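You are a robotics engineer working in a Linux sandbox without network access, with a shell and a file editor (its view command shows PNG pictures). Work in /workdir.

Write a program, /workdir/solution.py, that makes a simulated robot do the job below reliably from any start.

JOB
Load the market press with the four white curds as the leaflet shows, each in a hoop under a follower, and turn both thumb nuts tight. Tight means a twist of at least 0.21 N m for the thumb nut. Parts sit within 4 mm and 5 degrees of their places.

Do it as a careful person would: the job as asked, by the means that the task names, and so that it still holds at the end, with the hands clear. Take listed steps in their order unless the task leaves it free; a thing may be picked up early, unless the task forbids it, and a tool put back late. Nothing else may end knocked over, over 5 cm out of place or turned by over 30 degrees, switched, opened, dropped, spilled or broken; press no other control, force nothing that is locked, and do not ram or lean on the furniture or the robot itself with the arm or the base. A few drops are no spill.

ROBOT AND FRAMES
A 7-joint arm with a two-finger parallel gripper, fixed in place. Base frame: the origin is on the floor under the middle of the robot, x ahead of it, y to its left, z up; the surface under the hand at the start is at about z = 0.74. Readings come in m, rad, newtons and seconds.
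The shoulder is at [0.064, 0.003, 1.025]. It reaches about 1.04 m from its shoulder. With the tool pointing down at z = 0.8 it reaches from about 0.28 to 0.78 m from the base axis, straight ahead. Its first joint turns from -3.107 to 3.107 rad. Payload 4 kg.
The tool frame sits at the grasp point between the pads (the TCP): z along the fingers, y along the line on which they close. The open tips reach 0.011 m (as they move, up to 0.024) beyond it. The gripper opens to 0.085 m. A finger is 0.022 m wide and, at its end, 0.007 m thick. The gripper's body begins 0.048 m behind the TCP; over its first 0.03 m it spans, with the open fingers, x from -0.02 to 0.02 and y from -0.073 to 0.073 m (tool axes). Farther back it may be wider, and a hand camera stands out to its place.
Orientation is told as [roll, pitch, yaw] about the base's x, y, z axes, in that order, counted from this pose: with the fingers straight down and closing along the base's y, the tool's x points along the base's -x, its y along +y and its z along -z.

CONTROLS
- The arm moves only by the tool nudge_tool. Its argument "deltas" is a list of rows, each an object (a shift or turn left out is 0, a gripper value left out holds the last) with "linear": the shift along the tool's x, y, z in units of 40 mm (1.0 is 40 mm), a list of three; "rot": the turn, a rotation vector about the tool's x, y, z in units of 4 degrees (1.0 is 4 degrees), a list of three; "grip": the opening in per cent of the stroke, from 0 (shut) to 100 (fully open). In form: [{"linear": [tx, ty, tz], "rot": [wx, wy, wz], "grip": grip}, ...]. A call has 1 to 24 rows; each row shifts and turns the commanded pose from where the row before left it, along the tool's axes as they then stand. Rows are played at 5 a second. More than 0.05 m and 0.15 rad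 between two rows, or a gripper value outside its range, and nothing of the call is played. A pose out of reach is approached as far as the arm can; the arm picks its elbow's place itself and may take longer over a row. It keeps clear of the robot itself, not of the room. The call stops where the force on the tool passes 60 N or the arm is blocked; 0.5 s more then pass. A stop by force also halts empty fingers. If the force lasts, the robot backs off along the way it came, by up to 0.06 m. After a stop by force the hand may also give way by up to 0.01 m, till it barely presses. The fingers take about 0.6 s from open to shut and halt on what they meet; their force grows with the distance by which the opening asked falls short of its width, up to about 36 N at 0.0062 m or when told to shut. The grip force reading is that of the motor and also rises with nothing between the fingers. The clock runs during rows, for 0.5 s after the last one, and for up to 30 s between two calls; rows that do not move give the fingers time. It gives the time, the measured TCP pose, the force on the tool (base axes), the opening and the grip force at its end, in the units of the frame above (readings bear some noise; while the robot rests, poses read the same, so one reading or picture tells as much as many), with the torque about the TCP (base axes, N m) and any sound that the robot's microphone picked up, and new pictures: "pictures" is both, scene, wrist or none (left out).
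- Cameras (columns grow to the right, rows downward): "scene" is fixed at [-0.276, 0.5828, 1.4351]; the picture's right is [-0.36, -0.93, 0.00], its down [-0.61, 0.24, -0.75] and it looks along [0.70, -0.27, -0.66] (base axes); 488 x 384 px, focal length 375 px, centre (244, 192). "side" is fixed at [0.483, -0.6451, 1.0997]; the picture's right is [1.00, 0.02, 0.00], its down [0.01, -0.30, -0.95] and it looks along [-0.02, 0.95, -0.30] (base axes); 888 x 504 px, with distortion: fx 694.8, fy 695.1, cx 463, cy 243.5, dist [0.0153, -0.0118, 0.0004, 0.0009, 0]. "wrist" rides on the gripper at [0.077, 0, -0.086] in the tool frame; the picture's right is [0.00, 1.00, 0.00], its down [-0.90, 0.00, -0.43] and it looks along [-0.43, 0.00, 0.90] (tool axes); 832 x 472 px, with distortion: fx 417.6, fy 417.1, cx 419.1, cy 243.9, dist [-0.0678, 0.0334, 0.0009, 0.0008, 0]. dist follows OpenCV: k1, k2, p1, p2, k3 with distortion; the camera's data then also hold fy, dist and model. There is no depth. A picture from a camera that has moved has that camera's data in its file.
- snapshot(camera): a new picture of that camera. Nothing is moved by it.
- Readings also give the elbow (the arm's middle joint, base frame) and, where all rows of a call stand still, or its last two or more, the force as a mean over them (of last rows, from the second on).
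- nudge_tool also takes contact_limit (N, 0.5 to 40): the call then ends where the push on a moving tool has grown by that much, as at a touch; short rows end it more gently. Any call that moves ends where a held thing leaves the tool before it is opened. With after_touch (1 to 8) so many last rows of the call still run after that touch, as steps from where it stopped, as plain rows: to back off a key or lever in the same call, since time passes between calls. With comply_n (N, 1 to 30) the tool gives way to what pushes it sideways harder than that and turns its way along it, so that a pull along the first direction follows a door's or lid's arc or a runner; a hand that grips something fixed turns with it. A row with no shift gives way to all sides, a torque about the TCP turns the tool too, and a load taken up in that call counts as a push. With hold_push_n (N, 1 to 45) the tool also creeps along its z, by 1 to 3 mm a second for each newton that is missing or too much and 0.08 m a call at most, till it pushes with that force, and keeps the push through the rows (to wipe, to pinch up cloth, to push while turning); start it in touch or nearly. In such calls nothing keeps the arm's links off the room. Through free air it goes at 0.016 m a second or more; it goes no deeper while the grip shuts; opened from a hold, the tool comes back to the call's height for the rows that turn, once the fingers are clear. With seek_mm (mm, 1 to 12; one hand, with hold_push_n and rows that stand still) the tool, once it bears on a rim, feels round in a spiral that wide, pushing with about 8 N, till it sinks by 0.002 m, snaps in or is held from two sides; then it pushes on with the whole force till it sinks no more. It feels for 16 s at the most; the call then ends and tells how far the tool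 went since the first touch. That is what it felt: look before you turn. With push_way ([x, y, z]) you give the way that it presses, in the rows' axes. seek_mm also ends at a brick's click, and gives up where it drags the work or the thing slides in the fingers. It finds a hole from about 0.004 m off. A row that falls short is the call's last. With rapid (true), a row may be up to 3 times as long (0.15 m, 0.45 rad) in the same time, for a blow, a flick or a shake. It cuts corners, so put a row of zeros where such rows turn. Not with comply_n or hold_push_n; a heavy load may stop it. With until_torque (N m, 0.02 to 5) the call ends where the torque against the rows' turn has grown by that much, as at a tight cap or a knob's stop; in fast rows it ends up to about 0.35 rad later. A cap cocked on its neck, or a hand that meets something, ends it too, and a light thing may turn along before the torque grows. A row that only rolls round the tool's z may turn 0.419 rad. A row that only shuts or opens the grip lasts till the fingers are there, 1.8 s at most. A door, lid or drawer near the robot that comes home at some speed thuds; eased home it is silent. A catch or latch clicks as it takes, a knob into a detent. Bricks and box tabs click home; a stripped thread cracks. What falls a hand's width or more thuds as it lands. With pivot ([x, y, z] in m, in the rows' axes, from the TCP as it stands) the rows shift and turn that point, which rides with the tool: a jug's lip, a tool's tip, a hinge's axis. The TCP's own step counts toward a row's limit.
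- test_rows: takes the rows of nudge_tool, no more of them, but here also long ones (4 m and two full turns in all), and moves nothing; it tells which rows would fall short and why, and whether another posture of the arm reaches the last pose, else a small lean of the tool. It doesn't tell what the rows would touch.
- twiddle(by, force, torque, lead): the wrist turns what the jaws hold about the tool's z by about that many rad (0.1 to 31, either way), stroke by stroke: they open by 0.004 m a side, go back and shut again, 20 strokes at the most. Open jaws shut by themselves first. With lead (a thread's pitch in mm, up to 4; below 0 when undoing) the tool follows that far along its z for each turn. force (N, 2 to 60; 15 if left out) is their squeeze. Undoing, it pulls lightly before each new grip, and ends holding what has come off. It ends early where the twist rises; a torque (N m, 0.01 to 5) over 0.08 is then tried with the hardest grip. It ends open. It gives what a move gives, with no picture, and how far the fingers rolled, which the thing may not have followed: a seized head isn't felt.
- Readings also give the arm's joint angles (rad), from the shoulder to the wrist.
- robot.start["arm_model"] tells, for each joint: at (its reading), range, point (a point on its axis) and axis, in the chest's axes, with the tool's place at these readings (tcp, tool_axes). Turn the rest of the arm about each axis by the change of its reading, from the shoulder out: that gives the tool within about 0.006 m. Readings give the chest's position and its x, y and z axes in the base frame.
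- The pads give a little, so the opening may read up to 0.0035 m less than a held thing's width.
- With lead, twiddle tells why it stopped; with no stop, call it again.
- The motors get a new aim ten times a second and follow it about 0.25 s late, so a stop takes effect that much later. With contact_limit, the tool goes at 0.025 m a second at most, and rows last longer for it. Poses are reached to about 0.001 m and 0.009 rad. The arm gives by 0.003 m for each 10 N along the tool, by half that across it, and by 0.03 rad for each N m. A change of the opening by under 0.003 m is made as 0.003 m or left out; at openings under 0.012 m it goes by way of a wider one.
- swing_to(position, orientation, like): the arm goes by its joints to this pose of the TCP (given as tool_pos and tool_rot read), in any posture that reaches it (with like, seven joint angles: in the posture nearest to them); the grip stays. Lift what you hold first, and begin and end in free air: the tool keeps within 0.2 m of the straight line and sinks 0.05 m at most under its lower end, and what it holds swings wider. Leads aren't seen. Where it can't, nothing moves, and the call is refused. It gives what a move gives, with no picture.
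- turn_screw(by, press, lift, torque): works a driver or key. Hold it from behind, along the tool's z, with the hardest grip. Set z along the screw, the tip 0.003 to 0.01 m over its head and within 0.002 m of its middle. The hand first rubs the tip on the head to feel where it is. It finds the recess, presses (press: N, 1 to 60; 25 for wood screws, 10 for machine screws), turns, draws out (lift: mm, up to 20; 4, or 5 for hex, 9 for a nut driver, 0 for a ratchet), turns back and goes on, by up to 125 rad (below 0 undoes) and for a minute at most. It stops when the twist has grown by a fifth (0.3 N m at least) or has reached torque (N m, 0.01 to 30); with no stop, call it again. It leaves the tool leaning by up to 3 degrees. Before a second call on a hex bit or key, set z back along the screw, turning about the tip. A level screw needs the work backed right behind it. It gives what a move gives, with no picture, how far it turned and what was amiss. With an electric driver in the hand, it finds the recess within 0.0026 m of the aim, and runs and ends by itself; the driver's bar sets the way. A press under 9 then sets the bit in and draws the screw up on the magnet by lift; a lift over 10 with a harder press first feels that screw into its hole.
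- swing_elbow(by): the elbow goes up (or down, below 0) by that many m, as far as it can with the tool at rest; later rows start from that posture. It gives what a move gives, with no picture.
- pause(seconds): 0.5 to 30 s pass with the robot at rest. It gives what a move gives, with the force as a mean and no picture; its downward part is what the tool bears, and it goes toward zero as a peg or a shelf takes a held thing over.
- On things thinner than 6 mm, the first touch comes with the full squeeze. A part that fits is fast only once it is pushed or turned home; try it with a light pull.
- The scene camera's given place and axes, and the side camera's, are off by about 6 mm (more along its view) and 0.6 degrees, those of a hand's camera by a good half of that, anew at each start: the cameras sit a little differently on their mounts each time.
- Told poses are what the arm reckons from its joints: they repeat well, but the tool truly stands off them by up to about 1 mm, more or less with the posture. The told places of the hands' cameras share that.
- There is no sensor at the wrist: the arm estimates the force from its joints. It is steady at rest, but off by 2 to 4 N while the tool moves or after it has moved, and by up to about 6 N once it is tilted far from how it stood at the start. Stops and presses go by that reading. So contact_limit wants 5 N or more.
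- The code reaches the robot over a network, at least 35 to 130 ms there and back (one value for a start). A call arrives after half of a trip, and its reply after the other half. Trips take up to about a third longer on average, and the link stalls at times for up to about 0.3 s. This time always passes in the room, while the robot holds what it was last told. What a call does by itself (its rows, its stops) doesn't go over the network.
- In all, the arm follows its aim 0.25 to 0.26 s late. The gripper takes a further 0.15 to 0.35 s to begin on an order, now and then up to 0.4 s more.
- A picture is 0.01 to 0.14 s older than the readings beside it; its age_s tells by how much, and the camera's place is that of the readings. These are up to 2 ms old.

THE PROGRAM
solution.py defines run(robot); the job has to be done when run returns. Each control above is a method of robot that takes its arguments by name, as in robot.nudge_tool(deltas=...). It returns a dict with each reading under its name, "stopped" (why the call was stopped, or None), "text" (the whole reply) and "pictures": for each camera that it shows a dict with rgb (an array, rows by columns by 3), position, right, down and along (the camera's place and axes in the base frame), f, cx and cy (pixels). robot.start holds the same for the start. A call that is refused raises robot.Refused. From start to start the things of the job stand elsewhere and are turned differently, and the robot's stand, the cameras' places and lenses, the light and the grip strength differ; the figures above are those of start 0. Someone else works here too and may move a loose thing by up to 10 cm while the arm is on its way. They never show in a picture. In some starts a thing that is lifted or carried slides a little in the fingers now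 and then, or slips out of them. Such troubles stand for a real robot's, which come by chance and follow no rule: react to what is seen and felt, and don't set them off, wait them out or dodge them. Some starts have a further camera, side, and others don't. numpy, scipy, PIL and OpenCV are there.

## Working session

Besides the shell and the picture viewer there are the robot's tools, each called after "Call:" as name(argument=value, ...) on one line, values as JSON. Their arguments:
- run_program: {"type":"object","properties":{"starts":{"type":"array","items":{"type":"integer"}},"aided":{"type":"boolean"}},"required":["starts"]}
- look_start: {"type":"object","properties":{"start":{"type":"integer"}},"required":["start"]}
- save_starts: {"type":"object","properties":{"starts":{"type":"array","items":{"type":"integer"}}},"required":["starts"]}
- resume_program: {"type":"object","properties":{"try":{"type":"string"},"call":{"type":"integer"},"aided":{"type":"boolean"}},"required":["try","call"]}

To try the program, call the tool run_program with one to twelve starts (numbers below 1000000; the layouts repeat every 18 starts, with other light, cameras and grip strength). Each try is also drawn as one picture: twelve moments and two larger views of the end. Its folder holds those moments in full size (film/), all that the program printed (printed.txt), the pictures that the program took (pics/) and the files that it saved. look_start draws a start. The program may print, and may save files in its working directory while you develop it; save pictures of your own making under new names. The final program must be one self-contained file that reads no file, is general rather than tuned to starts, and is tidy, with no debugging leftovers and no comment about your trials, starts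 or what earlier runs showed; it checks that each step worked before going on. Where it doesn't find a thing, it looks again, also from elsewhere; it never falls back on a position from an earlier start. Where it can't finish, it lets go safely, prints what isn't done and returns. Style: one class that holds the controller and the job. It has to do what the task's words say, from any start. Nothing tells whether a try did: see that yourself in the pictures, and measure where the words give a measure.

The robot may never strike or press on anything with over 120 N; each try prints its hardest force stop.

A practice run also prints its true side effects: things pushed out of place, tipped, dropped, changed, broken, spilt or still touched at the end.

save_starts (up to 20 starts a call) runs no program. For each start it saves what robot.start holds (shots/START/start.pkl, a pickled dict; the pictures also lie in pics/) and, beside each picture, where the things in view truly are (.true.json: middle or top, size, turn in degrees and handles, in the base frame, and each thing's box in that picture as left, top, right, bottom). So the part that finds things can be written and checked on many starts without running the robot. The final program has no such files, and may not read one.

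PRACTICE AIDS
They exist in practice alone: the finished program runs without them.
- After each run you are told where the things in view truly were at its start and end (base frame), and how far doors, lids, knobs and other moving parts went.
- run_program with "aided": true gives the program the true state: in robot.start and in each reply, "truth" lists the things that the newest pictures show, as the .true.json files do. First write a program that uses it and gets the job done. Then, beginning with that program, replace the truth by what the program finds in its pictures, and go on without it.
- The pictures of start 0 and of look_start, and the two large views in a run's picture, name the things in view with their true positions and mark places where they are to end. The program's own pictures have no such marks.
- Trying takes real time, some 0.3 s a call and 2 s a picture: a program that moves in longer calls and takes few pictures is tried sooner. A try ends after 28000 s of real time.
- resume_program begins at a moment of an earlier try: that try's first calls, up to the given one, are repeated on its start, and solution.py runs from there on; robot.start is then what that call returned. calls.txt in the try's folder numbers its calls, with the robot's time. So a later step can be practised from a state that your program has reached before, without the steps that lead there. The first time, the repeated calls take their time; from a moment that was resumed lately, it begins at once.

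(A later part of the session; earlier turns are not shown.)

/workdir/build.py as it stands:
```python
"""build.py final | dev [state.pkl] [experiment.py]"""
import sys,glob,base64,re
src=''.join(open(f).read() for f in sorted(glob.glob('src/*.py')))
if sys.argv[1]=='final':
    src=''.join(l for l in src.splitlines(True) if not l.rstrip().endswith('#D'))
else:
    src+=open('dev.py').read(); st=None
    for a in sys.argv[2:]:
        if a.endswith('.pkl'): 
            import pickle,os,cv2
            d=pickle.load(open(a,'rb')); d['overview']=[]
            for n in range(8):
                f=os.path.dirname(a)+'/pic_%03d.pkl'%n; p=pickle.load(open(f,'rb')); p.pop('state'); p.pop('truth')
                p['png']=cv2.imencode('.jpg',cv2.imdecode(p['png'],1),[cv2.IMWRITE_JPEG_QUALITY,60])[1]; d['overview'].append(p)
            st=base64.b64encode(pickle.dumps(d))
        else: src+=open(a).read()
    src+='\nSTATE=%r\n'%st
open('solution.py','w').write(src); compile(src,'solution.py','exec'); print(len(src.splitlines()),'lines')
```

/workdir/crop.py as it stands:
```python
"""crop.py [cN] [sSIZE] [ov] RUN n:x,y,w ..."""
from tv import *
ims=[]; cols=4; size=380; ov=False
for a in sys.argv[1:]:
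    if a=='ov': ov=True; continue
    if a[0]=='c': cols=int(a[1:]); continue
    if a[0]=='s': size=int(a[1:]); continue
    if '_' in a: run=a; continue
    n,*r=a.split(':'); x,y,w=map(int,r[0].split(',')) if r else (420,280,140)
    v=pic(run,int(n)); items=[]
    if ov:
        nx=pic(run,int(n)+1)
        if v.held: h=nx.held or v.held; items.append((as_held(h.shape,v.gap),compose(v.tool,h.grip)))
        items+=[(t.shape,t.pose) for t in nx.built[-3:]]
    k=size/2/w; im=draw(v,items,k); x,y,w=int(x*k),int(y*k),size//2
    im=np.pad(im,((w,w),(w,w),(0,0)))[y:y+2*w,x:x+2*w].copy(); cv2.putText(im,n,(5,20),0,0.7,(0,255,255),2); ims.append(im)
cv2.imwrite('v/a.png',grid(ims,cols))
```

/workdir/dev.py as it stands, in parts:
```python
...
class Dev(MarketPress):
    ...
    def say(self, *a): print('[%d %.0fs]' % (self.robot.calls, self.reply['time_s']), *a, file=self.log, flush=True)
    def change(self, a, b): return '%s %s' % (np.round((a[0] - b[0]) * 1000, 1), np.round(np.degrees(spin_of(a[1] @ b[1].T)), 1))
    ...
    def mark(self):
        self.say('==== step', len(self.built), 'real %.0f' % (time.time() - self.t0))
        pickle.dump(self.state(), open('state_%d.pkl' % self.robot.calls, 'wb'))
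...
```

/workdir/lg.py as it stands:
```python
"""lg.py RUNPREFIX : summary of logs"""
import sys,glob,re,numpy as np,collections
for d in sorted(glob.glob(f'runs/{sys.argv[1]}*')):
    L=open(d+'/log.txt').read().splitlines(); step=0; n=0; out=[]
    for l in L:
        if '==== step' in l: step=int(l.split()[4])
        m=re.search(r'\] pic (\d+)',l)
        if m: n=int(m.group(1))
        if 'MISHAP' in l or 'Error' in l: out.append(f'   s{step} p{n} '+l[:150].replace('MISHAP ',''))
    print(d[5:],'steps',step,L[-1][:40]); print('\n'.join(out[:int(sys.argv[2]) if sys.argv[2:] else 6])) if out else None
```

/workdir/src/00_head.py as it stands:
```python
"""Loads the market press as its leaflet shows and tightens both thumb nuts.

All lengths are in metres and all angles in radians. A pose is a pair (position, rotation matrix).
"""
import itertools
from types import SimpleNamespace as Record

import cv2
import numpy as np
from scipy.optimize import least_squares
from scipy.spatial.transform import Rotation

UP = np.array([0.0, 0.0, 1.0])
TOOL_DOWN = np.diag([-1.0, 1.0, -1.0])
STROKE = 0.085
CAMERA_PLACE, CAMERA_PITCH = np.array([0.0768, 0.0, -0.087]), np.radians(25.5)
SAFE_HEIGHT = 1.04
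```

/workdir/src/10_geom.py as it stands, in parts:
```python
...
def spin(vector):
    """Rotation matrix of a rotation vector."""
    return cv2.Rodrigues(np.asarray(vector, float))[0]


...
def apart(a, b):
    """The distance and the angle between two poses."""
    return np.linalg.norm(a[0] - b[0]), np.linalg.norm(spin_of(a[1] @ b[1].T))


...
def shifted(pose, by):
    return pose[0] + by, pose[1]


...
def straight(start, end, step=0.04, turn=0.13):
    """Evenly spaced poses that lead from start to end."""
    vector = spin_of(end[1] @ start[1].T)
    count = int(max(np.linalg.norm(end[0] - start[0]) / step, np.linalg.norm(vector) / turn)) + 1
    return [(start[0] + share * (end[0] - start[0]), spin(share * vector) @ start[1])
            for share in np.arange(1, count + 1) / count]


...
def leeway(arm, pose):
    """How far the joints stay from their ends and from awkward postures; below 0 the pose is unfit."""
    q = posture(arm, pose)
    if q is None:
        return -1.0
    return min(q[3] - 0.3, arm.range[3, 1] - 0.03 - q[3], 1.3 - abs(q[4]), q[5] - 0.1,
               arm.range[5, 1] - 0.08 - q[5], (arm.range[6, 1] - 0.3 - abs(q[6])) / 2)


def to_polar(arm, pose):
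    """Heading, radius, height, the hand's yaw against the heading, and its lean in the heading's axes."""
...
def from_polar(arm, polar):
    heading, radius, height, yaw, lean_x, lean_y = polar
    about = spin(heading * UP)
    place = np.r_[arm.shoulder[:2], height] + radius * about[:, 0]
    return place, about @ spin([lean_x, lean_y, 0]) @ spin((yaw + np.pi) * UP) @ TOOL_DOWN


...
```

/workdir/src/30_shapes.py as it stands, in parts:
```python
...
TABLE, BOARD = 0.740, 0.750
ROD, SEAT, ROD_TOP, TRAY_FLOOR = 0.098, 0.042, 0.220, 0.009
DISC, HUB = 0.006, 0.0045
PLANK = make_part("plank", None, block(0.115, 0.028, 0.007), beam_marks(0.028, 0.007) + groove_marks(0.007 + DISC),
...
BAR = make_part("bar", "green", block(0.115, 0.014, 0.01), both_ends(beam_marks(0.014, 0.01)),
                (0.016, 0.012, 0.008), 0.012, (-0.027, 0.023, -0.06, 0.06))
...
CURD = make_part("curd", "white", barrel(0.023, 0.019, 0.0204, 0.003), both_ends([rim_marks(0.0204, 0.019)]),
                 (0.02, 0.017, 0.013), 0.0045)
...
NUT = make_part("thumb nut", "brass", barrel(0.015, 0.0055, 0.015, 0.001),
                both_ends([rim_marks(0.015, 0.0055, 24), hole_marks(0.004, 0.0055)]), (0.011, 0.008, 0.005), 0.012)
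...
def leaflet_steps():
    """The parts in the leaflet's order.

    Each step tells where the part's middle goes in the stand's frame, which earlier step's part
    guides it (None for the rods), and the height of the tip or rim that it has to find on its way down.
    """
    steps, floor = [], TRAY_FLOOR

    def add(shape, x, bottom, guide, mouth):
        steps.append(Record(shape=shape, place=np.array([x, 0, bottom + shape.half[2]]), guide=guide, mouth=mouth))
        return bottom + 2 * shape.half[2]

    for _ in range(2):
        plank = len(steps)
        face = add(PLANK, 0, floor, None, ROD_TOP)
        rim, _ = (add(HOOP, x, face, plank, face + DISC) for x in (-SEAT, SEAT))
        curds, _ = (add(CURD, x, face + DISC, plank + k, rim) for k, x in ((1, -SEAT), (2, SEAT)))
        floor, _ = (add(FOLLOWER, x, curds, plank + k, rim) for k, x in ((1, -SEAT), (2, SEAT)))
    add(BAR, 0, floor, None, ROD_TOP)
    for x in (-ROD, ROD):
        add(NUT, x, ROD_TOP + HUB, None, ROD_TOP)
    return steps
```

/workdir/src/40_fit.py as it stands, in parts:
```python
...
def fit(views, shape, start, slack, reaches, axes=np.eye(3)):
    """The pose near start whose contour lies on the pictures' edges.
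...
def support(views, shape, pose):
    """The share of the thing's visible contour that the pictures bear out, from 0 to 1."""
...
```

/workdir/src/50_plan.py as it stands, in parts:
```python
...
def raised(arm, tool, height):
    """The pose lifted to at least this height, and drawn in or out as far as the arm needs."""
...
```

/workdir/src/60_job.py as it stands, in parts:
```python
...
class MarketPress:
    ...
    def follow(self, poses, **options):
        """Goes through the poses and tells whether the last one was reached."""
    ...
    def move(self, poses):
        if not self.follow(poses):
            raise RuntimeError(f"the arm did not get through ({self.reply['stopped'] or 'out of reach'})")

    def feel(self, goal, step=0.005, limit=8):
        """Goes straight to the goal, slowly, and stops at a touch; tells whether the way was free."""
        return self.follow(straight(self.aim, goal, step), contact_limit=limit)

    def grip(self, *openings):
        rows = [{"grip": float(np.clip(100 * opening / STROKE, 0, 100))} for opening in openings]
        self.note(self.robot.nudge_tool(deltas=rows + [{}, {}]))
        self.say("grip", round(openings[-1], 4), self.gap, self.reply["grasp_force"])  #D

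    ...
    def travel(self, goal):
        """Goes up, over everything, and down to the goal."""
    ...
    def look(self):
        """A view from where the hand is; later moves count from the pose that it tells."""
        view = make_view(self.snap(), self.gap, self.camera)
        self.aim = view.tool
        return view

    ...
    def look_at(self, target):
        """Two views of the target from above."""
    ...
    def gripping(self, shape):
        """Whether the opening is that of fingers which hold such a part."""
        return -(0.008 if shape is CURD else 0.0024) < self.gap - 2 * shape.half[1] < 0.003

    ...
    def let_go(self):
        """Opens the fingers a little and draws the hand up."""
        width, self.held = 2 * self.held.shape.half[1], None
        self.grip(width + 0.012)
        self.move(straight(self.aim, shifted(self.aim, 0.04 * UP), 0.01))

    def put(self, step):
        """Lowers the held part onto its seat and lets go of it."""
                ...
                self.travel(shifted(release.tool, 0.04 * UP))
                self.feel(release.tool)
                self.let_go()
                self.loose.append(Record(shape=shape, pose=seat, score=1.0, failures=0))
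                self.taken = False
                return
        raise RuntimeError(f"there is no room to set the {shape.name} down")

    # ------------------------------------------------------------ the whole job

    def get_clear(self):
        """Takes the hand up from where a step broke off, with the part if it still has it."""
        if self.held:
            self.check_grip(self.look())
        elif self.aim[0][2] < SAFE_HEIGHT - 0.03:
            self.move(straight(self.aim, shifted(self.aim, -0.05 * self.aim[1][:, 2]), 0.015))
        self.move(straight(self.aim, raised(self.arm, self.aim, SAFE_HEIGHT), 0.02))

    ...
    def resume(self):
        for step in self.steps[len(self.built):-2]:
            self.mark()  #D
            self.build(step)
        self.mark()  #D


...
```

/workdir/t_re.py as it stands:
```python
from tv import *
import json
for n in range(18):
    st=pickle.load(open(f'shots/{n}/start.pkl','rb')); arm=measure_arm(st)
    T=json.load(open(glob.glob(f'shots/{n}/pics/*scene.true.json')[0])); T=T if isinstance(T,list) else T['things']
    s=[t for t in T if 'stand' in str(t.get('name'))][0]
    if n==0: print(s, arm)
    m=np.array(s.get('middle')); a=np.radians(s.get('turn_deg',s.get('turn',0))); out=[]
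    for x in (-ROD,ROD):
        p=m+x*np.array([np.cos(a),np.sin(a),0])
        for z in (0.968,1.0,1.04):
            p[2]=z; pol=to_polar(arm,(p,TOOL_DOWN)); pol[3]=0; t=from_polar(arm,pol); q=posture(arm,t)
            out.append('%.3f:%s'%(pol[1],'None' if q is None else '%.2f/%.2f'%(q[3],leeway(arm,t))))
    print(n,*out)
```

```bash
cd /workdir; sed -i "s/m=np.array(s.get('middle')); a=np.radians(s.get('turn_deg',s.get('turn',0)))/m=np.array(s['centre']); a=np.radians(s['yaw'])/; /if n==0/d" t_re.py; python3 t_re.py
```

```text
0 0.486:1.48/0.78 0.486:1.41/0.69 0.486:1.32/0.57 0.425:1.69/0.81 0.425:1.62/0.77 0.425:1.53/0.64
1 0.576:1.10/0.62 0.576:1.03/0.53 0.576:0.92/0.41 0.383:1.82/0.68 0.383:1.75/0.75 0.383:1.66/0.68
2 0.346:1.93/0.57 0.346:1.86/0.64 0.346:1.76/0.69 0.524:1.33/0.72 0.524:1.27/0.63 0.524:1.17/0.52
3 0.354:1.90/0.60 0.354:1.84/0.66 0.354:1.74/0.69 0.476:1.51/0.80 0.476:1.45/0.70 0.476:1.36/0.59
4 0.665:0.52/0.22 0.665:0.37/0.07 0.665:None 0.473:1.53/0.80 0.473:1.46/0.71 0.473:1.37/0.59
5 0.604:0.96/0.55 0.604:0.87/0.45 0.604:0.75/0.33 0.409:1.74/0.76 0.409:1.68/0.78 0.409:1.58/0.66
6 0.552:1.21/0.67 0.552:1.14/0.58 0.552:1.04/0.46 0.525:1.33/0.72 0.525:1.26/0.63 0.525:1.16/0.51
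7 0.391:1.80/0.70 0.391:1.73/0.77 0.391:1.64/0.67 0.534:1.29/0.70 0.534:1.22/0.61 0.534:1.12/0.50
8 0.403:1.76/0.74 0.403:1.70/0.79 0.403:1.60/0.66 0.598:0.99/0.56 0.598:0.91/0.47 0.598:0.79/0.35
9 0.486:1.48/0.78 0.486:1.42/0.69 0.486:1.32/0.57 0.489:1.47/0.78 0.489:1.40/0.69 0.489:1.31/0.57
10 0.651:0.64/0.34 0.651:0.53/0.23 0.651:0.30/-0.00 0.456:1.59/0.82 0.456:1.52/0.73 0.456:1.43/0.61
11 0.303:2.04/0.46 0.303:1.97/0.53 0.303:1.87/0.63 0.495:1.45/0.77 0.495:1.38/0.68 0.495:1.29/0.56
12 0.474:1.52/0.80 0.474:1.46/0.71 0.474:1.36/0.59 0.516:1.36/0.74 0.516:1.30/0.65 0.516:1.20/0.53
13 0.588:1.04/0.59 0.588:0.96/0.50 0.588:0.84/0.37 0.516:1.37/0.74 0.516:1.30/0.65 0.516:1.20/0.53
14 0.308:2.03/0.47 0.308:1.96/0.54 0.308:1.86/0.64 0.418:1.71/0.79 0.418:1.65/0.77 0.418:1.55/0.65
15 0.499:1.43/0.76 0.499:1.36/0.67 0.499:1.27/0.55 0.431:1.67/0.83 0.431:1.60/0.76 0.431:1.51/0.64
16 0.379:1.83/0.67 0.379:1.77/0.74 0.379:1.67/0.68 0.270:2.12/0.38 0.270:2.05/0.45 0.270:1.95/0.55
17 0.650:0.65/0.35 0.650:0.53/0.23 0.650:0.30/0.00 0.508:1.39/0.75 0.508:1.33/0.66 0.508:1.23/0.54
```

```bash
cd /workdir; python3 - <<'E'
p='src/10_geom.py'; s=open(p).read()
s=s.replace('''    return min(q[3] - 0.3, arm.range[3, 1] - 0.03 - q[3], 1.3 - abs(q[4]), q[5] - 0.1,
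               arm.range[5, 1] - 0.08 - q[5], (arm.range[6, 1] - 0.3 - abs(q[6])) / 2)''','''    return min(max(q[3] - 0.3, (q[3] - 0.14) / 5), arm.range[3, 1] - 0.03 - q[3], 1.3 - abs(q[4]), q[5] - 0.1,
               arm.range[5, 1] - 0.08 - q[5], (arm.range[6, 1] - 0.3 - abs(q[6])) / 2)''')
open(p,'w').write(s)
p='src/30_shapes.py'; s=open(p).read()
s=s.replace('DISC, HUB = 0.006, 0.0045','DISC, HUB, LEAD_IN, PITCH = 0.006, 0.0045, 0.0075, 0.00125')
s=s.replace('add(NUT, x, ROD_TOP + HUB, None, ROD_TOP)','add(NUT, x, ROD_TOP - LEAD_IN + HUB, None, ROD_TOP)')
open(p,'w').write(s)
p='src/60_job.py'; s=open(p).read()
s=s.replace('''        return -(0.008 if shape is CURD else 0.0024) < self.gap - 2 * shape.half[1] < 0.003''','''        return -(0.008 if shape is CURD else min(0.6 * shape.squeeze, 0.0045)) < self.gap - 2 * shape.half[1] < 0.003''')
s=s.replace('''        self.move(straight(self.aim, shifted(self.aim, 0.04 * UP), 0.01))

    def put''','''        self.rise()

    def rise(self):
        """Draws the open hand up from round a part."""
        clear = shifted(self.aim, 0.02 * UP)
        self.move(straight(self.aim, clear, 0.01) + straight(clear, raised(self.arm, clear, clear[0][2] + 0.02), 0.01))

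    def put''')
s=s.replace('''    # ------------------------------------------------------------ the whole job
''','''    # ------------------------------------------------------------ the thumb nuts

    def roll(self, angle, step=0.4, **options):
        """Turns the hand about its own axis, clockwise from above; tells whether it got all the way."""
        count = int(abs(angle) / step) + 1
        return self.follow([(self.aim[0], self.aim[1] @ spin(angle * (k + 1) / count * UP)) for k in range(count)],
                           **options)

    def round_nut(self, nut, yaw):
        """The tool's pose on the nut's axis, with the fingertips beside its head."""
        polar = to_polar(self.arm, (nut.pose[0] + NUT_HOLD * UP, TOOL_DOWN))
        return from_polar(self.arm, [*polar[:3], yaw, 0, 0])

    def centre_on(self, nut):
        """Measures the nut from two sides and brings the open hand round it, wound back for a stroke."""
        if np.linalg.norm(self.aim[0] - nut.pose[0]) > 0.03:
            tool = self.round_nut(nut, -SWEEP / 2)
            self.travel(shifted(tool, 0.022 * UP))
            self.grip(NUT_OPENING)
            if not self.feel(tool):
                raise RuntimeError("the hand met something on its way to the thumb nut")
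        else:
            self.roll(to_polar(self.arm, self.aim)[3] + SWEEP / 2)
        views = [self.look()]
        self.roll(-SWEEP)
        views.append(self.look())
        pose = fit(views, NUT, nut.pose, (0.003, 0.003, 0.005, 0.003, 0.003, 0.01), (20, 12, 8, 5, 3, 3))
        self.say("nut", pose[0] * 1000, self.change(pose, nut.pose), round(support(views, NUT, pose), 2))  #D
        if support(views, NUT, pose) < 0.45:
            raise RuntimeError("the thumb nut is not on its rod")
        nut.pose = pose
        tool = self.round_nut(nut, SWEEP / 2)
        for _ in range(3):
            self.move(straight(self.aim, tool))
            self.look()
            self.say("centre", self.change(self.aim, tool))  #D
            if apart(self.aim, tool)[0] < 0.0006:
                break

    def stroke(self, nut, **options):
        """Grips the nut, turns it by one sweep of the wrist and lets go; tells whether it turned freely."""
        self.grip(2 * NUT.half[1] - NUT.squeeze)
        if not self.gripping(NUT):
            self.grip(NUT_OPENING)
            raise RuntimeError("the fingers did not shut on the thumb nut")
        before = to_polar(self.arm, self.aim)[3]
        free = self.roll(SWEEP, **options)
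        self.say("stroke", free, self.reply["ft_force"], self.reply["ft_torque"], self.gap, self.reply["joint angles"])  #D
        self.grip(NUT_OPENING)
        nut.pose = shifted(nut.pose, (to_polar(self.arm, self.aim)[3] - before) / (2 * np.pi) * PITCH * UP)
        return free

    def run_down(self, nut):
        """Turns a nut down its thread until it is about to bear on the bar."""
        bar = next(part for part in self.built if part.shape is BAR)
        rest = bar.pose[0][2] + BAR.half[2] + HUB + NUT.half[2]
        for _ in range(8):
            self.centre_on(nut)
            left = nut.pose[0][2] - rest
            if left < 0.001:
                return self.rise()
            if nut.pose[0][2] > TABLE + ROD_TOP - LEAD_IN + HUB + NUT.half[2] - 0.0012:
                self.stroke(nut, step=0.14, hold_push_n=5)
                continue
            for number in range(min(int(left / (PITCH * SWEEP / (2 * np.pi))), 4)):
                if number:
                    self.roll(-SWEEP)
                    self.move(straight(self.aim, self.round_nut(nut, SWEEP / 2)))
                if not self.stroke(nut, until_torque=0.2):
                    return self.rise()
        raise RuntimeError("the thumb nut does not go down its thread")

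    # ------------------------------------------------------------ the whole job
''')
s=s.replace("for step in self.steps[len(self.built):-2]:","for step in self.steps[len(self.built):]:")
open(p,'w').write(s)
p='src/00_head.py'; s=open(p).read()
s=s.replace("SAFE_HEIGHT = 1.04\n","SAFE_HEIGHT = 1.04\nSWEEP, NUT_HOLD, NUT_OPENING = 4.2, 0.0175, 0.042\n")
open(p,'w').write(s)
E
cat > e_nut.py <<'E'
def EXPERIMENT(job):
    r=job.robot
    job.resume()
    nuts=job.built[-2:]
    for nut in nuts[::-1]: job.run_down(nut); job.mark()
    done=[False,False]
    for visit in range(12):
        k=visit%2; nut=nuts[k]
        job.centre_on(nut); job.grip(0.018); out=['%.2f'%job.reply['ft_torque'][2]]
        for i in range(10):
            job.roll(0.2,0.05); out.append('%.2f'%job.reply['ft_torque'][2])
            if abs(job.reply['ft_torque'][2])>0.45: done[k]=True; break
        job.say('STAIR',k,*out,job.reply['ft_force'],job.gap)
        job.grip(NUT_OPENING); job.say('open',job.reply['ft_torque']); job.rise()
        if all(done): break
    job.look_at(job.stand.pose[0]+0.15*UP)
E
python3 build.py dev runs/010_start1/state_640.pkl e_nut.py
```

```text
1508 lines
```

Call:
resume_program(try="010_start1", call=640)

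```text
start 1: the program ran to its end; ended at 1637 s after 557 calls; force stops 0; side effects: none; picture: runs/017_start1/film.png
truly, at the start (base frame, m): press stand middle [0.43, 0.305, 0.85], turned -130.0 degrees; drain plank middle [0.67, 0.041, 0.76], turned 37.0 degrees; cheese hoop middle [0.22, 0.674, 0.773], turned -82.0 degrees; white curd middle [0.617, -0.082, 0.769], turned 36.0 degrees; wooden follower middle [0.396, 0.539, 0.765], turned 89.0 degrees; cheese hoop middle [0.191, 0.549, 0.777], turned -38.0 degrees; white curd middle [0.58, 0.095, 0.769], turned -53.0 degrees; wooden follower middle [0.329, 0.44, 0.765], turned -38.0 degrees; drain plank middle [0.789, 0.026, 0.76], turned -138.0 degrees; cheese hoop middle [0.335, 0.589, 0.777], turned -132.0 degrees; white curd middle [0.642, 0.142, 0.769], turned -53.0 degrees; wooden follower middle [0.281, 0.356, 0.765], turned 65.0 degrees; cheese hoop middle [0.088, 0.513, 0.773], turned -144.0 degrees; white curd middle [0.508, 0.073, 0.769], turned 146.0 degrees; wooden follower middle [0.206, 0.427, 0.765], turned -38.0 degrees; pressing bar middle [0.161, 0.371, 0.76], turned -38.0 degrees
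truly, at the end (base frame, m): press stand middle [0.43, 0.305, 0.85], turned -130.0 degrees; drain plank middle [0.431, 0.307, 0.759], turned 49.0 degrees; cheese hoop middle [0.456, 0.338, 0.877], turned -131.0 degrees; wooden follower middle [0.401, 0.275, 0.91], turned 69.0 degrees; cheese hoop middle [0.402, 0.274, 0.878], turned -131.0 degrees; wooden follower middle [0.403, 0.275, 0.822], turned -90.0 degrees; drain plank middle [0.428, 0.305, 0.847], turned -130.0 degrees; cheese hoop middle [0.403, 0.275, 0.79], turned 147.0 degrees; wooden follower middle [0.457, 0.337, 0.821], turned 95.0 degrees; cheese hoop middle [0.457, 0.338, 0.79], turned -102.0 degrees; wooden follower middle [0.455, 0.338, 0.909], turned -68.0 degrees; pressing bar middle [0.429, 0.306, 0.935], turned -130.0 degrees; thumb nut middle [0.367, 0.23, 0.955], turned -160.0 degrees; thumb nut middle [0.494, 0.38, 0.951], turned 73.0 degrees; press leaflet middle [0.715, 0.457, 0.873], turned -40.0 degrees; curd board middle [0.662, 0.05, 0.745], turned -53.0 degrees
```

```bash
cd /workdir; cut -c1-220 runs/017_start1/log.txt | grep -v "pic \|seen\|in hand\|error\|grasp\|close\|between\|grip \|stand"
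```

```text
[640 833s] ==== step 15 real 0
[657 856s] shut [0.5 0.3 0.3] [0.1 0.6 0.1] 0.89
[660 858s] release 0.0 0.05 0.0007 [ 0.643  0.382  0.982  0.048 -0.     0.011]
[674 874s] lowered True [-0.1  0.6 -0. ] [-0.2  0.2 -0.3] [0.1, 0.7, 0.4]
[676 875s] above 0.2
[683 882s] placed [-0.7 -0.5 -1. ] [-0.3  1.  -0. ] 0.91
[683 882s] ==== step 16 real 66
[700 903s] shut [-0.8  0.4 -0.5] [0.2 0.3 0.1] 0.87
[703 906s] release 0.0 0.05 0.0007 [ 0.721  0.576  0.981 -0.017 -0.003  0.008]
[717 921s] lowered True [ 0.   0.7 -0.7] [-0.3  0.2  0.1] [0.1, 0.2, -1.4]
[719 922s] above -0.7
[726 929s] placed [-0.5 -0.6 -1.2] [-0.4 -0.5 -0.1] 0.94
[726 929s] ==== step 17 real 132
[734 943s] nut [493.723 378.899 962.527] [0.4 1.4 0.1] [-0. -0.  0.] 0.74
[737 945s] centre [-0.4 -0.9 -0.4] [-0.1 -0.2 -0.3]
[740 947s] centre [ 0.2  0.4 -0.2] [-0.3  0.3  0.2]
[743 956s] stroke True [-2.0, -1.5, 4.1] [-0.31, -0.03, 0.07] 0.0275 [0.653, 0.696, -0.134, 1.072, 0.089, 1.379, -2.149]
[750 965s] nut [493.961 378.866 962.125] [ 0.2 -0.   0.4] [-0.  0.  0.] 0.72
[753 967s] centre [ 0.1 -0.3 -0.5] [-0.3  0.   0. ]
[756 969s] centre [-0.2  0.5 -0.4] [0.1 0.2 0. ]
[759 971s] centre [ 0.  -0.5  0.4] [0.1 0.2 0.1]
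[762 980s] stroke True [-2.7, 1.0, 5.2] [-0.33, -0.23, 0.03] 0.0295 [0.656, 0.693, -0.129, 1.075, 0.087, 1.374, -2.152]
[769 989s] nut [493.873 378.82  961.183] [-0.1 -0.  -0.1] [-0.  0. -0.] 0.71
[772 991s] centre [ 0.5 -0.1 -0.2] [0. 0. 0.]
[774 999s] stroke True [0.0, 1.2, 0.4] [0.05, -0.15, -0.14] 0.0295 [1.176, 0.85, 1.082, 1.105, -0.724, 1.548, -1.653]
[779 1014s] stroke True [1.6, -1.1, -0.4] [-0.15, -0.12, -0.04] 0.0275 [1.197, 0.876, 1.154, 1.108, -0.773, 1.573, -1.623]
[784 1027s] stroke True [2.3, -0.4, -0.6] [-0.18, -0.04, -0.07] 0.0295 [1.176, 0.853, 1.086, 1.11, -0.731, 1.546, -1.649]
[789 1041s] stroke True [0.8, -0.7, 0.3] [-0.22, -0.22, 0.03] 0.0295 [1.196, 0.88, 1.155, 1.114, -0.782, 1.573, -1.618]
[796 1050s] nut [493.601 379.111 957.536] [-0.3  0.3 -0.3] [-0. -0. -0.] 0.65
[799 1052s] centre [-0.1 -0.1 -0.1] [-0.2  0.2 -0.1]
[801 1060s] stroke True [0.8, -2.0, -0.8] [-0.05, -0.04, 0.11] 0.0275 [1.189, 0.866, 1.122, 1.119, -0.759, 1.553, -1.63]
[806 1073s] stroke True [1.1, -1.5, 0.9] [-0.18, -0.05, -0.05] 0.0295 [1.204, 0.89, 1.187, 1.122, -0.81, 1.578, -1.602]
[811 1088s] stroke True [0.3, -3.3, -0.7] [-0.13, -0.18, 0.06] 0.0295 [1.196, 0.878, 1.15, 1.122, -0.782, 1.56, -1.618]
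[818 1096s] nut [493.563 379.03  955.148] [-0.  -0.1  0.1] [-0.  0. -0.] 0.71
[821 1098s] centre [ 0.1  0.4 -0.2] [0.1 0.3 0.3]
[822 1100s] ==== step 17 real 451
[831 1118s] nut [367.261 229.161 962.583] [0.7 0.9 0.2] [0. 0. 0.] 0.82
[834 1120s] centre [-0.   0.4  0.4] [-0.1  0.2 -0.1]
[837 1129s] stroke True [-1.3, -1.9, 5.5] [-0.17, -0.09, -0.08] 0.0275 [0.195, 0.305, -0.572, 1.777, 0.18, 1.115, -2.286]
[844 1138s] nut [367.084 229.267 961.777] [-0.2  0.1  0. ] [0. 0. 0.] 0.79
[847 1140s] centre [ 0.2  0.  -0.3] [0.3 0.1 0.2]
[850 1149s] stroke True [-1.3, 0.1, 4.7] [-0.19, -0.11, -0.09] 0.0295 [0.188, 0.305, -0.581, 1.782, 0.185, 1.107, -2.288]
[857 1158s] nut [367.186 229.257 960.83 ] [ 0.1 -0.  -0.1] [0. 0. 0.] 0.78
[860 1160s] centre [-0.3  0.  -0.2] [-0.2 -0.  -0.2]
[862 1164s] halt stopped in row 6: the torque grew by the amount asked; the commanded pose is now the measured one [ 0.9  0.5 -0.1] [  0.5   0.3 123.3] [1.5, 0.8, -0.2] 0.0295
[862 1164s] stroke False [1.5, 0.8, -0.2] [-0.19, 0.21, -0.01] 0.0295 [0.426, 0.269, -0.262, 1.787, 0.072, 1.098, -0.021]
[864 1168s] ==== step 17 real 593
[872 1181s] nut [367.242 229.393 960.088] [ 0.1  0.1 -0.3] [0. 0. 0.] 0.8
[875 1183s] centre [0.6 0.1 0.3] [ 0.1  0.2 -0. ]
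[878 1185s] centre [-0.4 -0.3  0.5] [-0.2 -0.5 -0. ]
[881 1187s] centre [-0.1 -0.3 -0.6] [0.1 0.2 0.5]
[892 1204s] STAIR 0 0.03 0.00 -0.04 -0.13 0.02 0.01 -0.06 -0.04 0.07 -0.02 -0.03 [0.8, 0.8, -0.2] 0.0295
[893 1206s] open [0.06, -0.11, -0.07]
[902 1222s] nut [493.901 379.052 954.971] [ 0.3  0.  -0.2] [-0. -0.  0.] 0.66
[905 1224s] centre [-0.4 -0.7 -0.2] [-0.2  0.2 -0.1]
[908 1226s] centre [ 0.3  0.1 -0.3] [0.2 0.1 0.3]
[919 1243s] STAIR 1 -0.09 -0.04 0.00 0.02 -0.03 -0.09 -0.03 -0.03 -0.01 0.06 -0.02 [-1.5, -1.5, -0.1] 0.0281
[920 1244s] open [-0.01, -0.1, -0.05]
[929 1260s] nut [367.398 229.37  959.999] [ 0.2 -0.  -0.1] [0. 0. 0.] 0.79
[932 1262s] centre [-0.9 -0.5 -0. ] [ 0.1 -0.   0.1]
[935 1264s] centre [0.2 0.  0.3] [ 0.1 -0.   0.1]
[946 1281s] STAIR 0 -0.02 0.00 -0.02 -0.04 0.00 -0.01 0.02 0.01 0.06 0.03 0.03 [0.0, 0.3, -0.8] 0.0281
[947 1283s] open [0.0, -0.08, 0.03]
[956 1298s] nut [493.828 378.895 954.727] [-0.1 -0.2 -0.2] [-0.  0.  0.] 0.71
[959 1300s] centre [-0.2  0.6  0.4] [-0.3  0.2 -0.1]
[962 1302s] centre [ 0.6 -0.5  0.1] [ 0.3 -0.1  0.3]
[965 1304s] centre [-0.5  0.1  0.1] [ 0.3 -0.1 -0.2]
[976 1322s] STAIR 1 0.04 -0.04 0.04 0.02 0.00 -0.05 -0.06 0.01 -0.02 0.02 0.02 [3.8, 3.3, -0.5] 0.0301
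[977 1323s] open [-0.27, 0.15, -0.02]
[986 1339s] nut [367.14  229.295 959.638] [-0.3 -0.1 -0.4] [ 0. -0.  0.] 0.82
[989 1341s] centre [ 0.4 -0.1  0.5] [0.1 0.1 0.3]
[992 1343s] centre [-0.6  0.1  0. ] [ 0.1  0.1 -0.2]
[995 1345s] centre [0.5 0.6 0.2] [ 0.1  0.1 -0.2]
[1006 1362s] STAIR 0 -0.01 0.02 -0.09 -0.05 -0.08 -0.02 -0.02 -0.03 -0.03 -0.01 0.01 [-0.3, 1.0, 0.2] 0.0301
[1007 1364s] open [-0.18, -0.1, 0.01]
[1016 1380s] nut [493.594 378.991 954.438] [-0.2  0.1 -0.3] [-0.  0. -0.] 0.69
[1019 1382s] centre [-0.2  0.2  0.1] [-0.1  0.4  0.1]
[1030 1399s] STAIR 1 -0.04 0.01 -0.03 -0.12 -0.07 -0.03 -0.09 -0.09 -0.08 -0.08 -0.02 [3.1, 1.6, -0.2] 0.0275
[1031 1400s] open [-0.12, 0.08, -0.01]
[1040 1416s] nut [367.184 229.3   959.046] [ 0.   0.  -0.6] [-0.  0.  0.] 0.79
[1043 1418s] centre [0.5 0.8 0.4] [ 0.2  0.1 -0.1]
[1046 1420s] centre [-0.2 -0.3 -0.5] [-0.3 -0.1 -0. ]
[1049 1422s] centre [-0.3 -0.2  0.2] [ 0.2  0.  -0. ]
[1060 1439s] STAIR 0 -0.11 -0.12 -0.09 -0.08 -0.02 -0.01 0.04 -0.07 0.00 -0.04 -0.03 [2.5, 2.7, 0.7] 0.0275
[1061 1441s] open [0.11, -0.05, -0.08]
[1070 1457s] nut [493.617 379.154 953.848] [ 0.   0.2 -0.6] [-0.  0.  0.] 0.74
[1073 1459s] centre [-0.2 -0.2 -0.2] [ 0.1 -0.1  0.1]
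[1084 1476s] STAIR 1 -0.05 -0.01 -0.07 -0.06 -0.08 -0.08 -0.10 -0.08 -0.09 0.19 0.15 [1.6, 1.6, -0.1] 0.0295
[1085 1477s] open [-0.22, -0.04, -0.03]
[1094 1493s] nut [367.315 229.384 958.582] [ 0.1  0.1 -0.5] [0. 0. 0.] 0.74
[1097 1495s] centre [ 0.2 -0.3 -0.6] [-0.  -0.2  0.1]
[1100 1497s] centre [-0.8 -0.2  0.2] [-0.  -0.2  0. ]
[1103 1499s] centre [0.3 0.4 0.2] [-0.2  0.3  0.1]
[1114 1516s] STAIR 0 -0.02 -0.13 -0.07 -0.05 -0.08 -0.03 0.04 0.05 0.06 -0.06 -0.03 [-3.7, -2.0, 0.6] 0.0301
[1115 1518s] open [0.02, -0.12, -0.09]
[1124 1533s] nut [493.465 379.103 953.706] [-0.2 -0.1 -0.1] [-0. -0.  0.] 0.63
[1127 1535s] centre [ 0.2  0.3 -0.1] [-0.1 -0.   0.1]
[1138 1553s] STAIR 1 0.05 -0.03 0.03 -0.01 -0.01 0.00 0.22 -0.14 0.19 -0.06 0.35 [0.4, 1.2, 1.3] 0.0292
[1139 1554s] open [0.0, -0.14, -0.02]
[1148 1570s] nut [367.152 229.283 958.636] [-0.2 -0.1  0.1] [-0.  0. -0.] 0.74
[1151 1572s] centre [-0.1  0.1 -0.7] [ 0.1 -0.1 -0.2]
[1154 1574s] centre [-0.3  0.3  0.5] [-0.1  0.3  0.3]
[1157 1576s] centre [ 0.   0.  -0.5] [-0.3 -0.3 -0.2]
[1168 1593s] STAIR 0 -0.09 -0.06 0.10 -0.04 -0.05 0.04 -0.07 -0.08 0.00 0.03 -0.04 [1.0, 1.4, -0.2] 0.0275
[1169 1595s] open [-0.06, 0.06, -0.05]
[1178 1610s] nut [493.769 379.047 953.324] [ 0.3 -0.1 -0.4] [-0.  0. -0.] 0.61
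[1181 1612s] centre [-0.8 -0.5 -0.5] [-0.1  0.   0.2]
[1184 1614s] centre [ 0.1 -0.1  0.5] [-0.1  0.  -0.3]
[1188 1622s] STAIR 1 -0.22 -0.14 0.35 0.49 [-0.5, 1.7, -0.3] 0.0295
[1189 1624s] open [-0.11, -0.25, -0.03]
[1197 1637s] end real 1606
```

```bash
cd /workdir; python3 lg.py 010 12; awk '/pic 40$/,/pic 57$/' runs/010_start5/log.txt | cut -c1-200 | grep -v "pic\|error\|guide"; echo ....; awk '/pic 168$/,/pic 215$/' runs/010_start5/log.txt | cut -c1-260 | grep -v "error\|guide"| sed 's/^\[[0-9]* /[/' | tr '\n' ' ' | sed 's/\[[0-9]*s\] pic/p/g; s/\[[0-9]*s\]/\n/g'
```

```text
010_start0 steps 15 [639 842s] end real 1303
   s9 p111 [394 546s] the hoop is not where it was
010_start1 steps 15 [640 833s] end real 1277
   s1 p22 [80 138s] the hoop is not where it was
010_start2 steps 15 [759 1033s] end real 1574
   s0 p12 [47 91s] the plank slipped in the fingers
   s0 p13 [49 92s] the plank slipped out of the fingers
   s2 p47 [170 272s] the hoop slipped in the fingers
   s2 p48 [172 274s] the hoop slipped out of the fingers
   s3 p74 [260 393s] the curd caught on its way down
   s3 p75 [265 406s] the curd slipped in the fingers
   s6 p109 [383 557s] the follower slipped in the fingers
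   s6 p110 [385 558s] the follower slipped out of the fingers
010_start3 steps 0 [26 40s] end real 57
   s0 p7     raise RuntimeError("the stand is not where it was")
   s0 p7 RuntimeError: the stand is not where it was
010_start5 steps 11 [920 1449s] end real 2115
   s3 p46 [165 257s] the curd slipped out of the fingers
   s4 p72 [255 382s] the curd caught on its way down
   s4 p73 [262 395s] the curd had to be set down for a new hold
   s4 p82 [295 439s] the curd caught on its way down
   s4 p83 [302 453s] the curd had to be set down for a new hold
   s4 p86 [314 476s] the curd is not where it was
   s11 p173 [620 884s] the curd slipped out of the fingers
   s11 p187 [669 968s] the curd slipped in the fingers
   s11 p188 [671 969s] the curd slipped out of the fingers
   s11 p208 [737 1082s] no curd was found
   s11 p224 [788 1167s] no curd was found
   s11 p238 [835 1262s] no curd was found
[147 228s] placed [0.3 0.6 0.3] [-0.8 -0.4  0. ] 0.74
[147 228s] ==== step 3 real 355
[153 239s] seen curd [631 291 769] t0 1.01; curd [559 235 769] t0 0.97
[153 239s] grasp curd 0.38 0.0179 0.07 [ 0.472  0.643  0.79   0.045 -0.006  0.14 ] [-0.002  0.     0.021] [ 0.   -0.14  0.  ]
[155 244s] grip 0.07 0.0712 0.1
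[157 246s] close [-0.1 -0.1  0.2] [ 0.  0. -0.] 1.01 0.98
[161 251s] between [-0.1  0.1  0.1] [ 0.  0. -0.] 0.85
[162 254s] grip 0.041 0.0424 0.1
[165 257s] in hand [4.5 0.3 6.3] [1.8 4.7 0. ] 0.28 [ 5.444  0.345 27.194] 0.0412
[165 257s] MISHAP the curd slipped out of the fingers
[173 268s] placed [1.1 0.6 0.4] [ 0.5  0.4 -0. ] 0.41
[185 283s] seen thumb nut [ 46 545 760] t0 0.98; bar [ 55 457 760] t0 0.94; thumb nut [  0 572 760] t0 0.94; curd [559 235 769] t0 0.93; hoop [280 659 773] t16 0.93; hoop [ 49 658 771] t20 0.90; curd 
[192 300s] seen curd [559 235 769] t0 1.00; curd [631 292 769] t0 0.90
[192 300s] grasp curd 0.38 0.0249 0.07 [ 0.472  0.644  0.79  -0.087  0.012  0.139] [-0.002  0.     0.021] [ 0.   -0.14  0.  ]
[194 306s] grip 0.07 0.0704 0.1
[196 307s] close [ 0.6 -1.5 -0. ] [-0.  0.  0.] 0.78 0.65
[200 313s] between [-0.6 -0.1  0.2] [-0.1  0.1  0. ] 0.55
[201 314s] grip 0.041 0.0396 1.2
....
p 168 
 placed [-0.6 -0.2  1. ] [-0.8 -0.2 -0. ] 0.97 
 ==== step 11 real 1270 p 169 p 170 
 seen curd [404 105 766] t25 0.86 
 grasp curd 0.81 0.05 0.07 [ 0.306  0.356  0.786 -0.233 -0.148 -0.1  ] [-0.004  0.     0.02 ] [ 0.    -0.279  0.   ] 
 grip 0.07 0.0704 0.1 p 171 
 close [ 0.  -0.1  0.3] [ 0.1 -1.5  0.2] 0.88 0.93 p 172 
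 between [-0.2  0.   0.2] [-0.1  0.  -0. ] 0.91 
 grip 0.041 0.0416 0.1 p 173 
 in hand [1.7 0.1 8.2] [ 0.9 11.4 -0. ] 0.31 [ 3.62   0.069 28.848] 0.0416 
 MISHAP the curd slipped out of the fingers p 174 p 175 
 placed [0.6 0.3 0.3] [ 0.8 -0.4  0. ] 0.4 p 176 p 177 p 178 p 179 
 seen thumb nut [ 46 545 760] t0 0.98; bar [ 55 458 760] t0 0.94; thumb nut [  1 572 760] t0 0.94; follower [117 492 765] t0 0.75; follower [333 576 765] t0 0.70; curd [ 230 -207  768] t90 0.65; curd [421 695 766] t24 0.63; curd [428  -6 768] t102 0. p 180 p 181 
 seen  p 182 p 183 
 seen curd [401 103 763] t16 0.64 p 184 p 185 
 seen curd [402 104 764] t20 0.65 
 grasp curd 0.39 0.05 0.07 [ 0.307  0.354  0.784 -0.491 -0.185 -0.115] [-0.002  0.     0.021] [ 0.   -0.14  0.  ] 
 grip 0.07 0.0708 0.0 p 186 
 close [ 0.1 -0.1  0.1] [-0.3  0.5 -0.2] 0.63 0.55 p 187 
 between [ 0.1  0.2 -0.2] [ 0.1 -0.   0. ] 0.51 
 grip 0.041 0.0412 1.6 
 halt stopped in row 5: the held thing left the tool; the commanded pose is now the measured one [  0.5   0.1 -11.7] [0. 0. 0.] [1.3, 2.1, 0.0] 0.0408 
 MISHAP the curd slipped in the fingers p 188 
 in hand [ 2.2 -0.3 11.7] [ 2.8 -4.7 -0. ] 0.43 [ 3.127 -0.343 32.621] 0.0408 
 MISHAP the curd slipped out of the fingers p 189 p 190 
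 placed [0.6 0.3 0.3] [ 0.3 -0.4 -0. ] 0.38 p 191 p 192 p 193 p 194 
 seen thumb nut [ 47 545 760] t0 1.00; bar [ 55 458 760] t0 0.95; thumb nut [  1 572 760] t0 0.93; follower [115 493 763] t8 0.76; follower [333 575 765] t0 0.69; curd [421 693 766] t17 0.60 p 195 p 196 
 seen follower [334 575 765] t0 0.66 p 197 p 198 p 199 p 200 
 seen thumb nut [ 46 545 760] t0 0.99; thumb nut [  1 572 760] t0 0.95; bar [ 55 458 760] t0 0.94; follower [117 492 765] t0 0.74; follower [333 576 765] t0 0.69; curd [ 229 -206  768] t90 0.63 p 201 p 202 
 seen  p 203 p 204 p 205 p 206 
 seen thumb nut [ 47 545 760] t0 0.99; bar [ 56 457 760] t0 0.95; thumb nut [  1 572 760] t0 0.94; follower [115 493 762] t8 0.77; follower [333 575 765] t0 0.69; curd [421 693 768] t93 0.63 p 207 p 208 
 seen follower [329 575 755] t0 0.77 
 MISHAP no curd was found p 209 p 210 p 211 p 212 
 seen thumb nut [ 47 545 760] t0 0.98; bar [ 56 457 760] t0 0.94; thumb nut [  1 572 760] t0 0.94; follower [115 493 762] t8 0.74; follower [333 575 765] t0 0.70; curd [ 228 -206  768] t92 0.68 p 213 p 214 
 seen  p 215 
```

```bash
cd /workdir; python3 crop.py c5 s270 010_start5 45 46 172 173 186:420,330,140 187 188 010_start0 111:420,300,200 010_start1 22:420,300,200 010_start5 86:420,300,200; grep -B6 "hoop is not" runs/010_start[01]/log.txt | cut -c1-200 | grep -v pic
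```

```text
runs/010_start0/log.txt-[390 538s] seen hoop [348 583 774] t16 0.93; follower [370 470 765] t0 0.79
runs/010_start0/log.txt-[390 538s] grasp hoop 0.43 0.05 0.08000000000000002 [ 1.109  0.654  0.795 -0.071  0.094  0.125] [0.002 0.    0.021] [0.   0.14 0.  ]
runs/010_start0/log.txt-[392 545s] grip 0.08 0.0799 0.0
runs/010_start0/log.txt-[394 546s] close [-0. -0. -0.] [-0. -0.  0.] 0.64 0.04
runs/010_start0/log.txt:[394 546s] MISHAP the hoop is not where it was
--
runs/010_start1/log.txt-[76 130s] seen hoop [191 548 777] t0 1.01; hoop [335 588 777] t0 0.97; thumb nut [260 594 760] t0 0.95; thumb nut [270 496 760] t0 0.95; hoop [220 674 773] t13 0.93; hoop [ 88 
runs/010_start1/log.txt-[76 130s] grasp hoop 0.33 0.0287 0.08000000000000002 [ 1.337  0.565  0.798  0.042 -0.006  0.14 ] [-0.002  0.     0.021] [ 0.   -0.14  0.  ]
runs/010_start1/log.txt-[78 136s] grip 0.08 0.0805 0.1
runs/010_start1/log.txt-[80 138s] close [-0.  0.  0.] [-0. -0.  0.] 0.69 0.03
runs/010_start1/log.txt:[80 138s] MISHAP the hoop is not where it was
```

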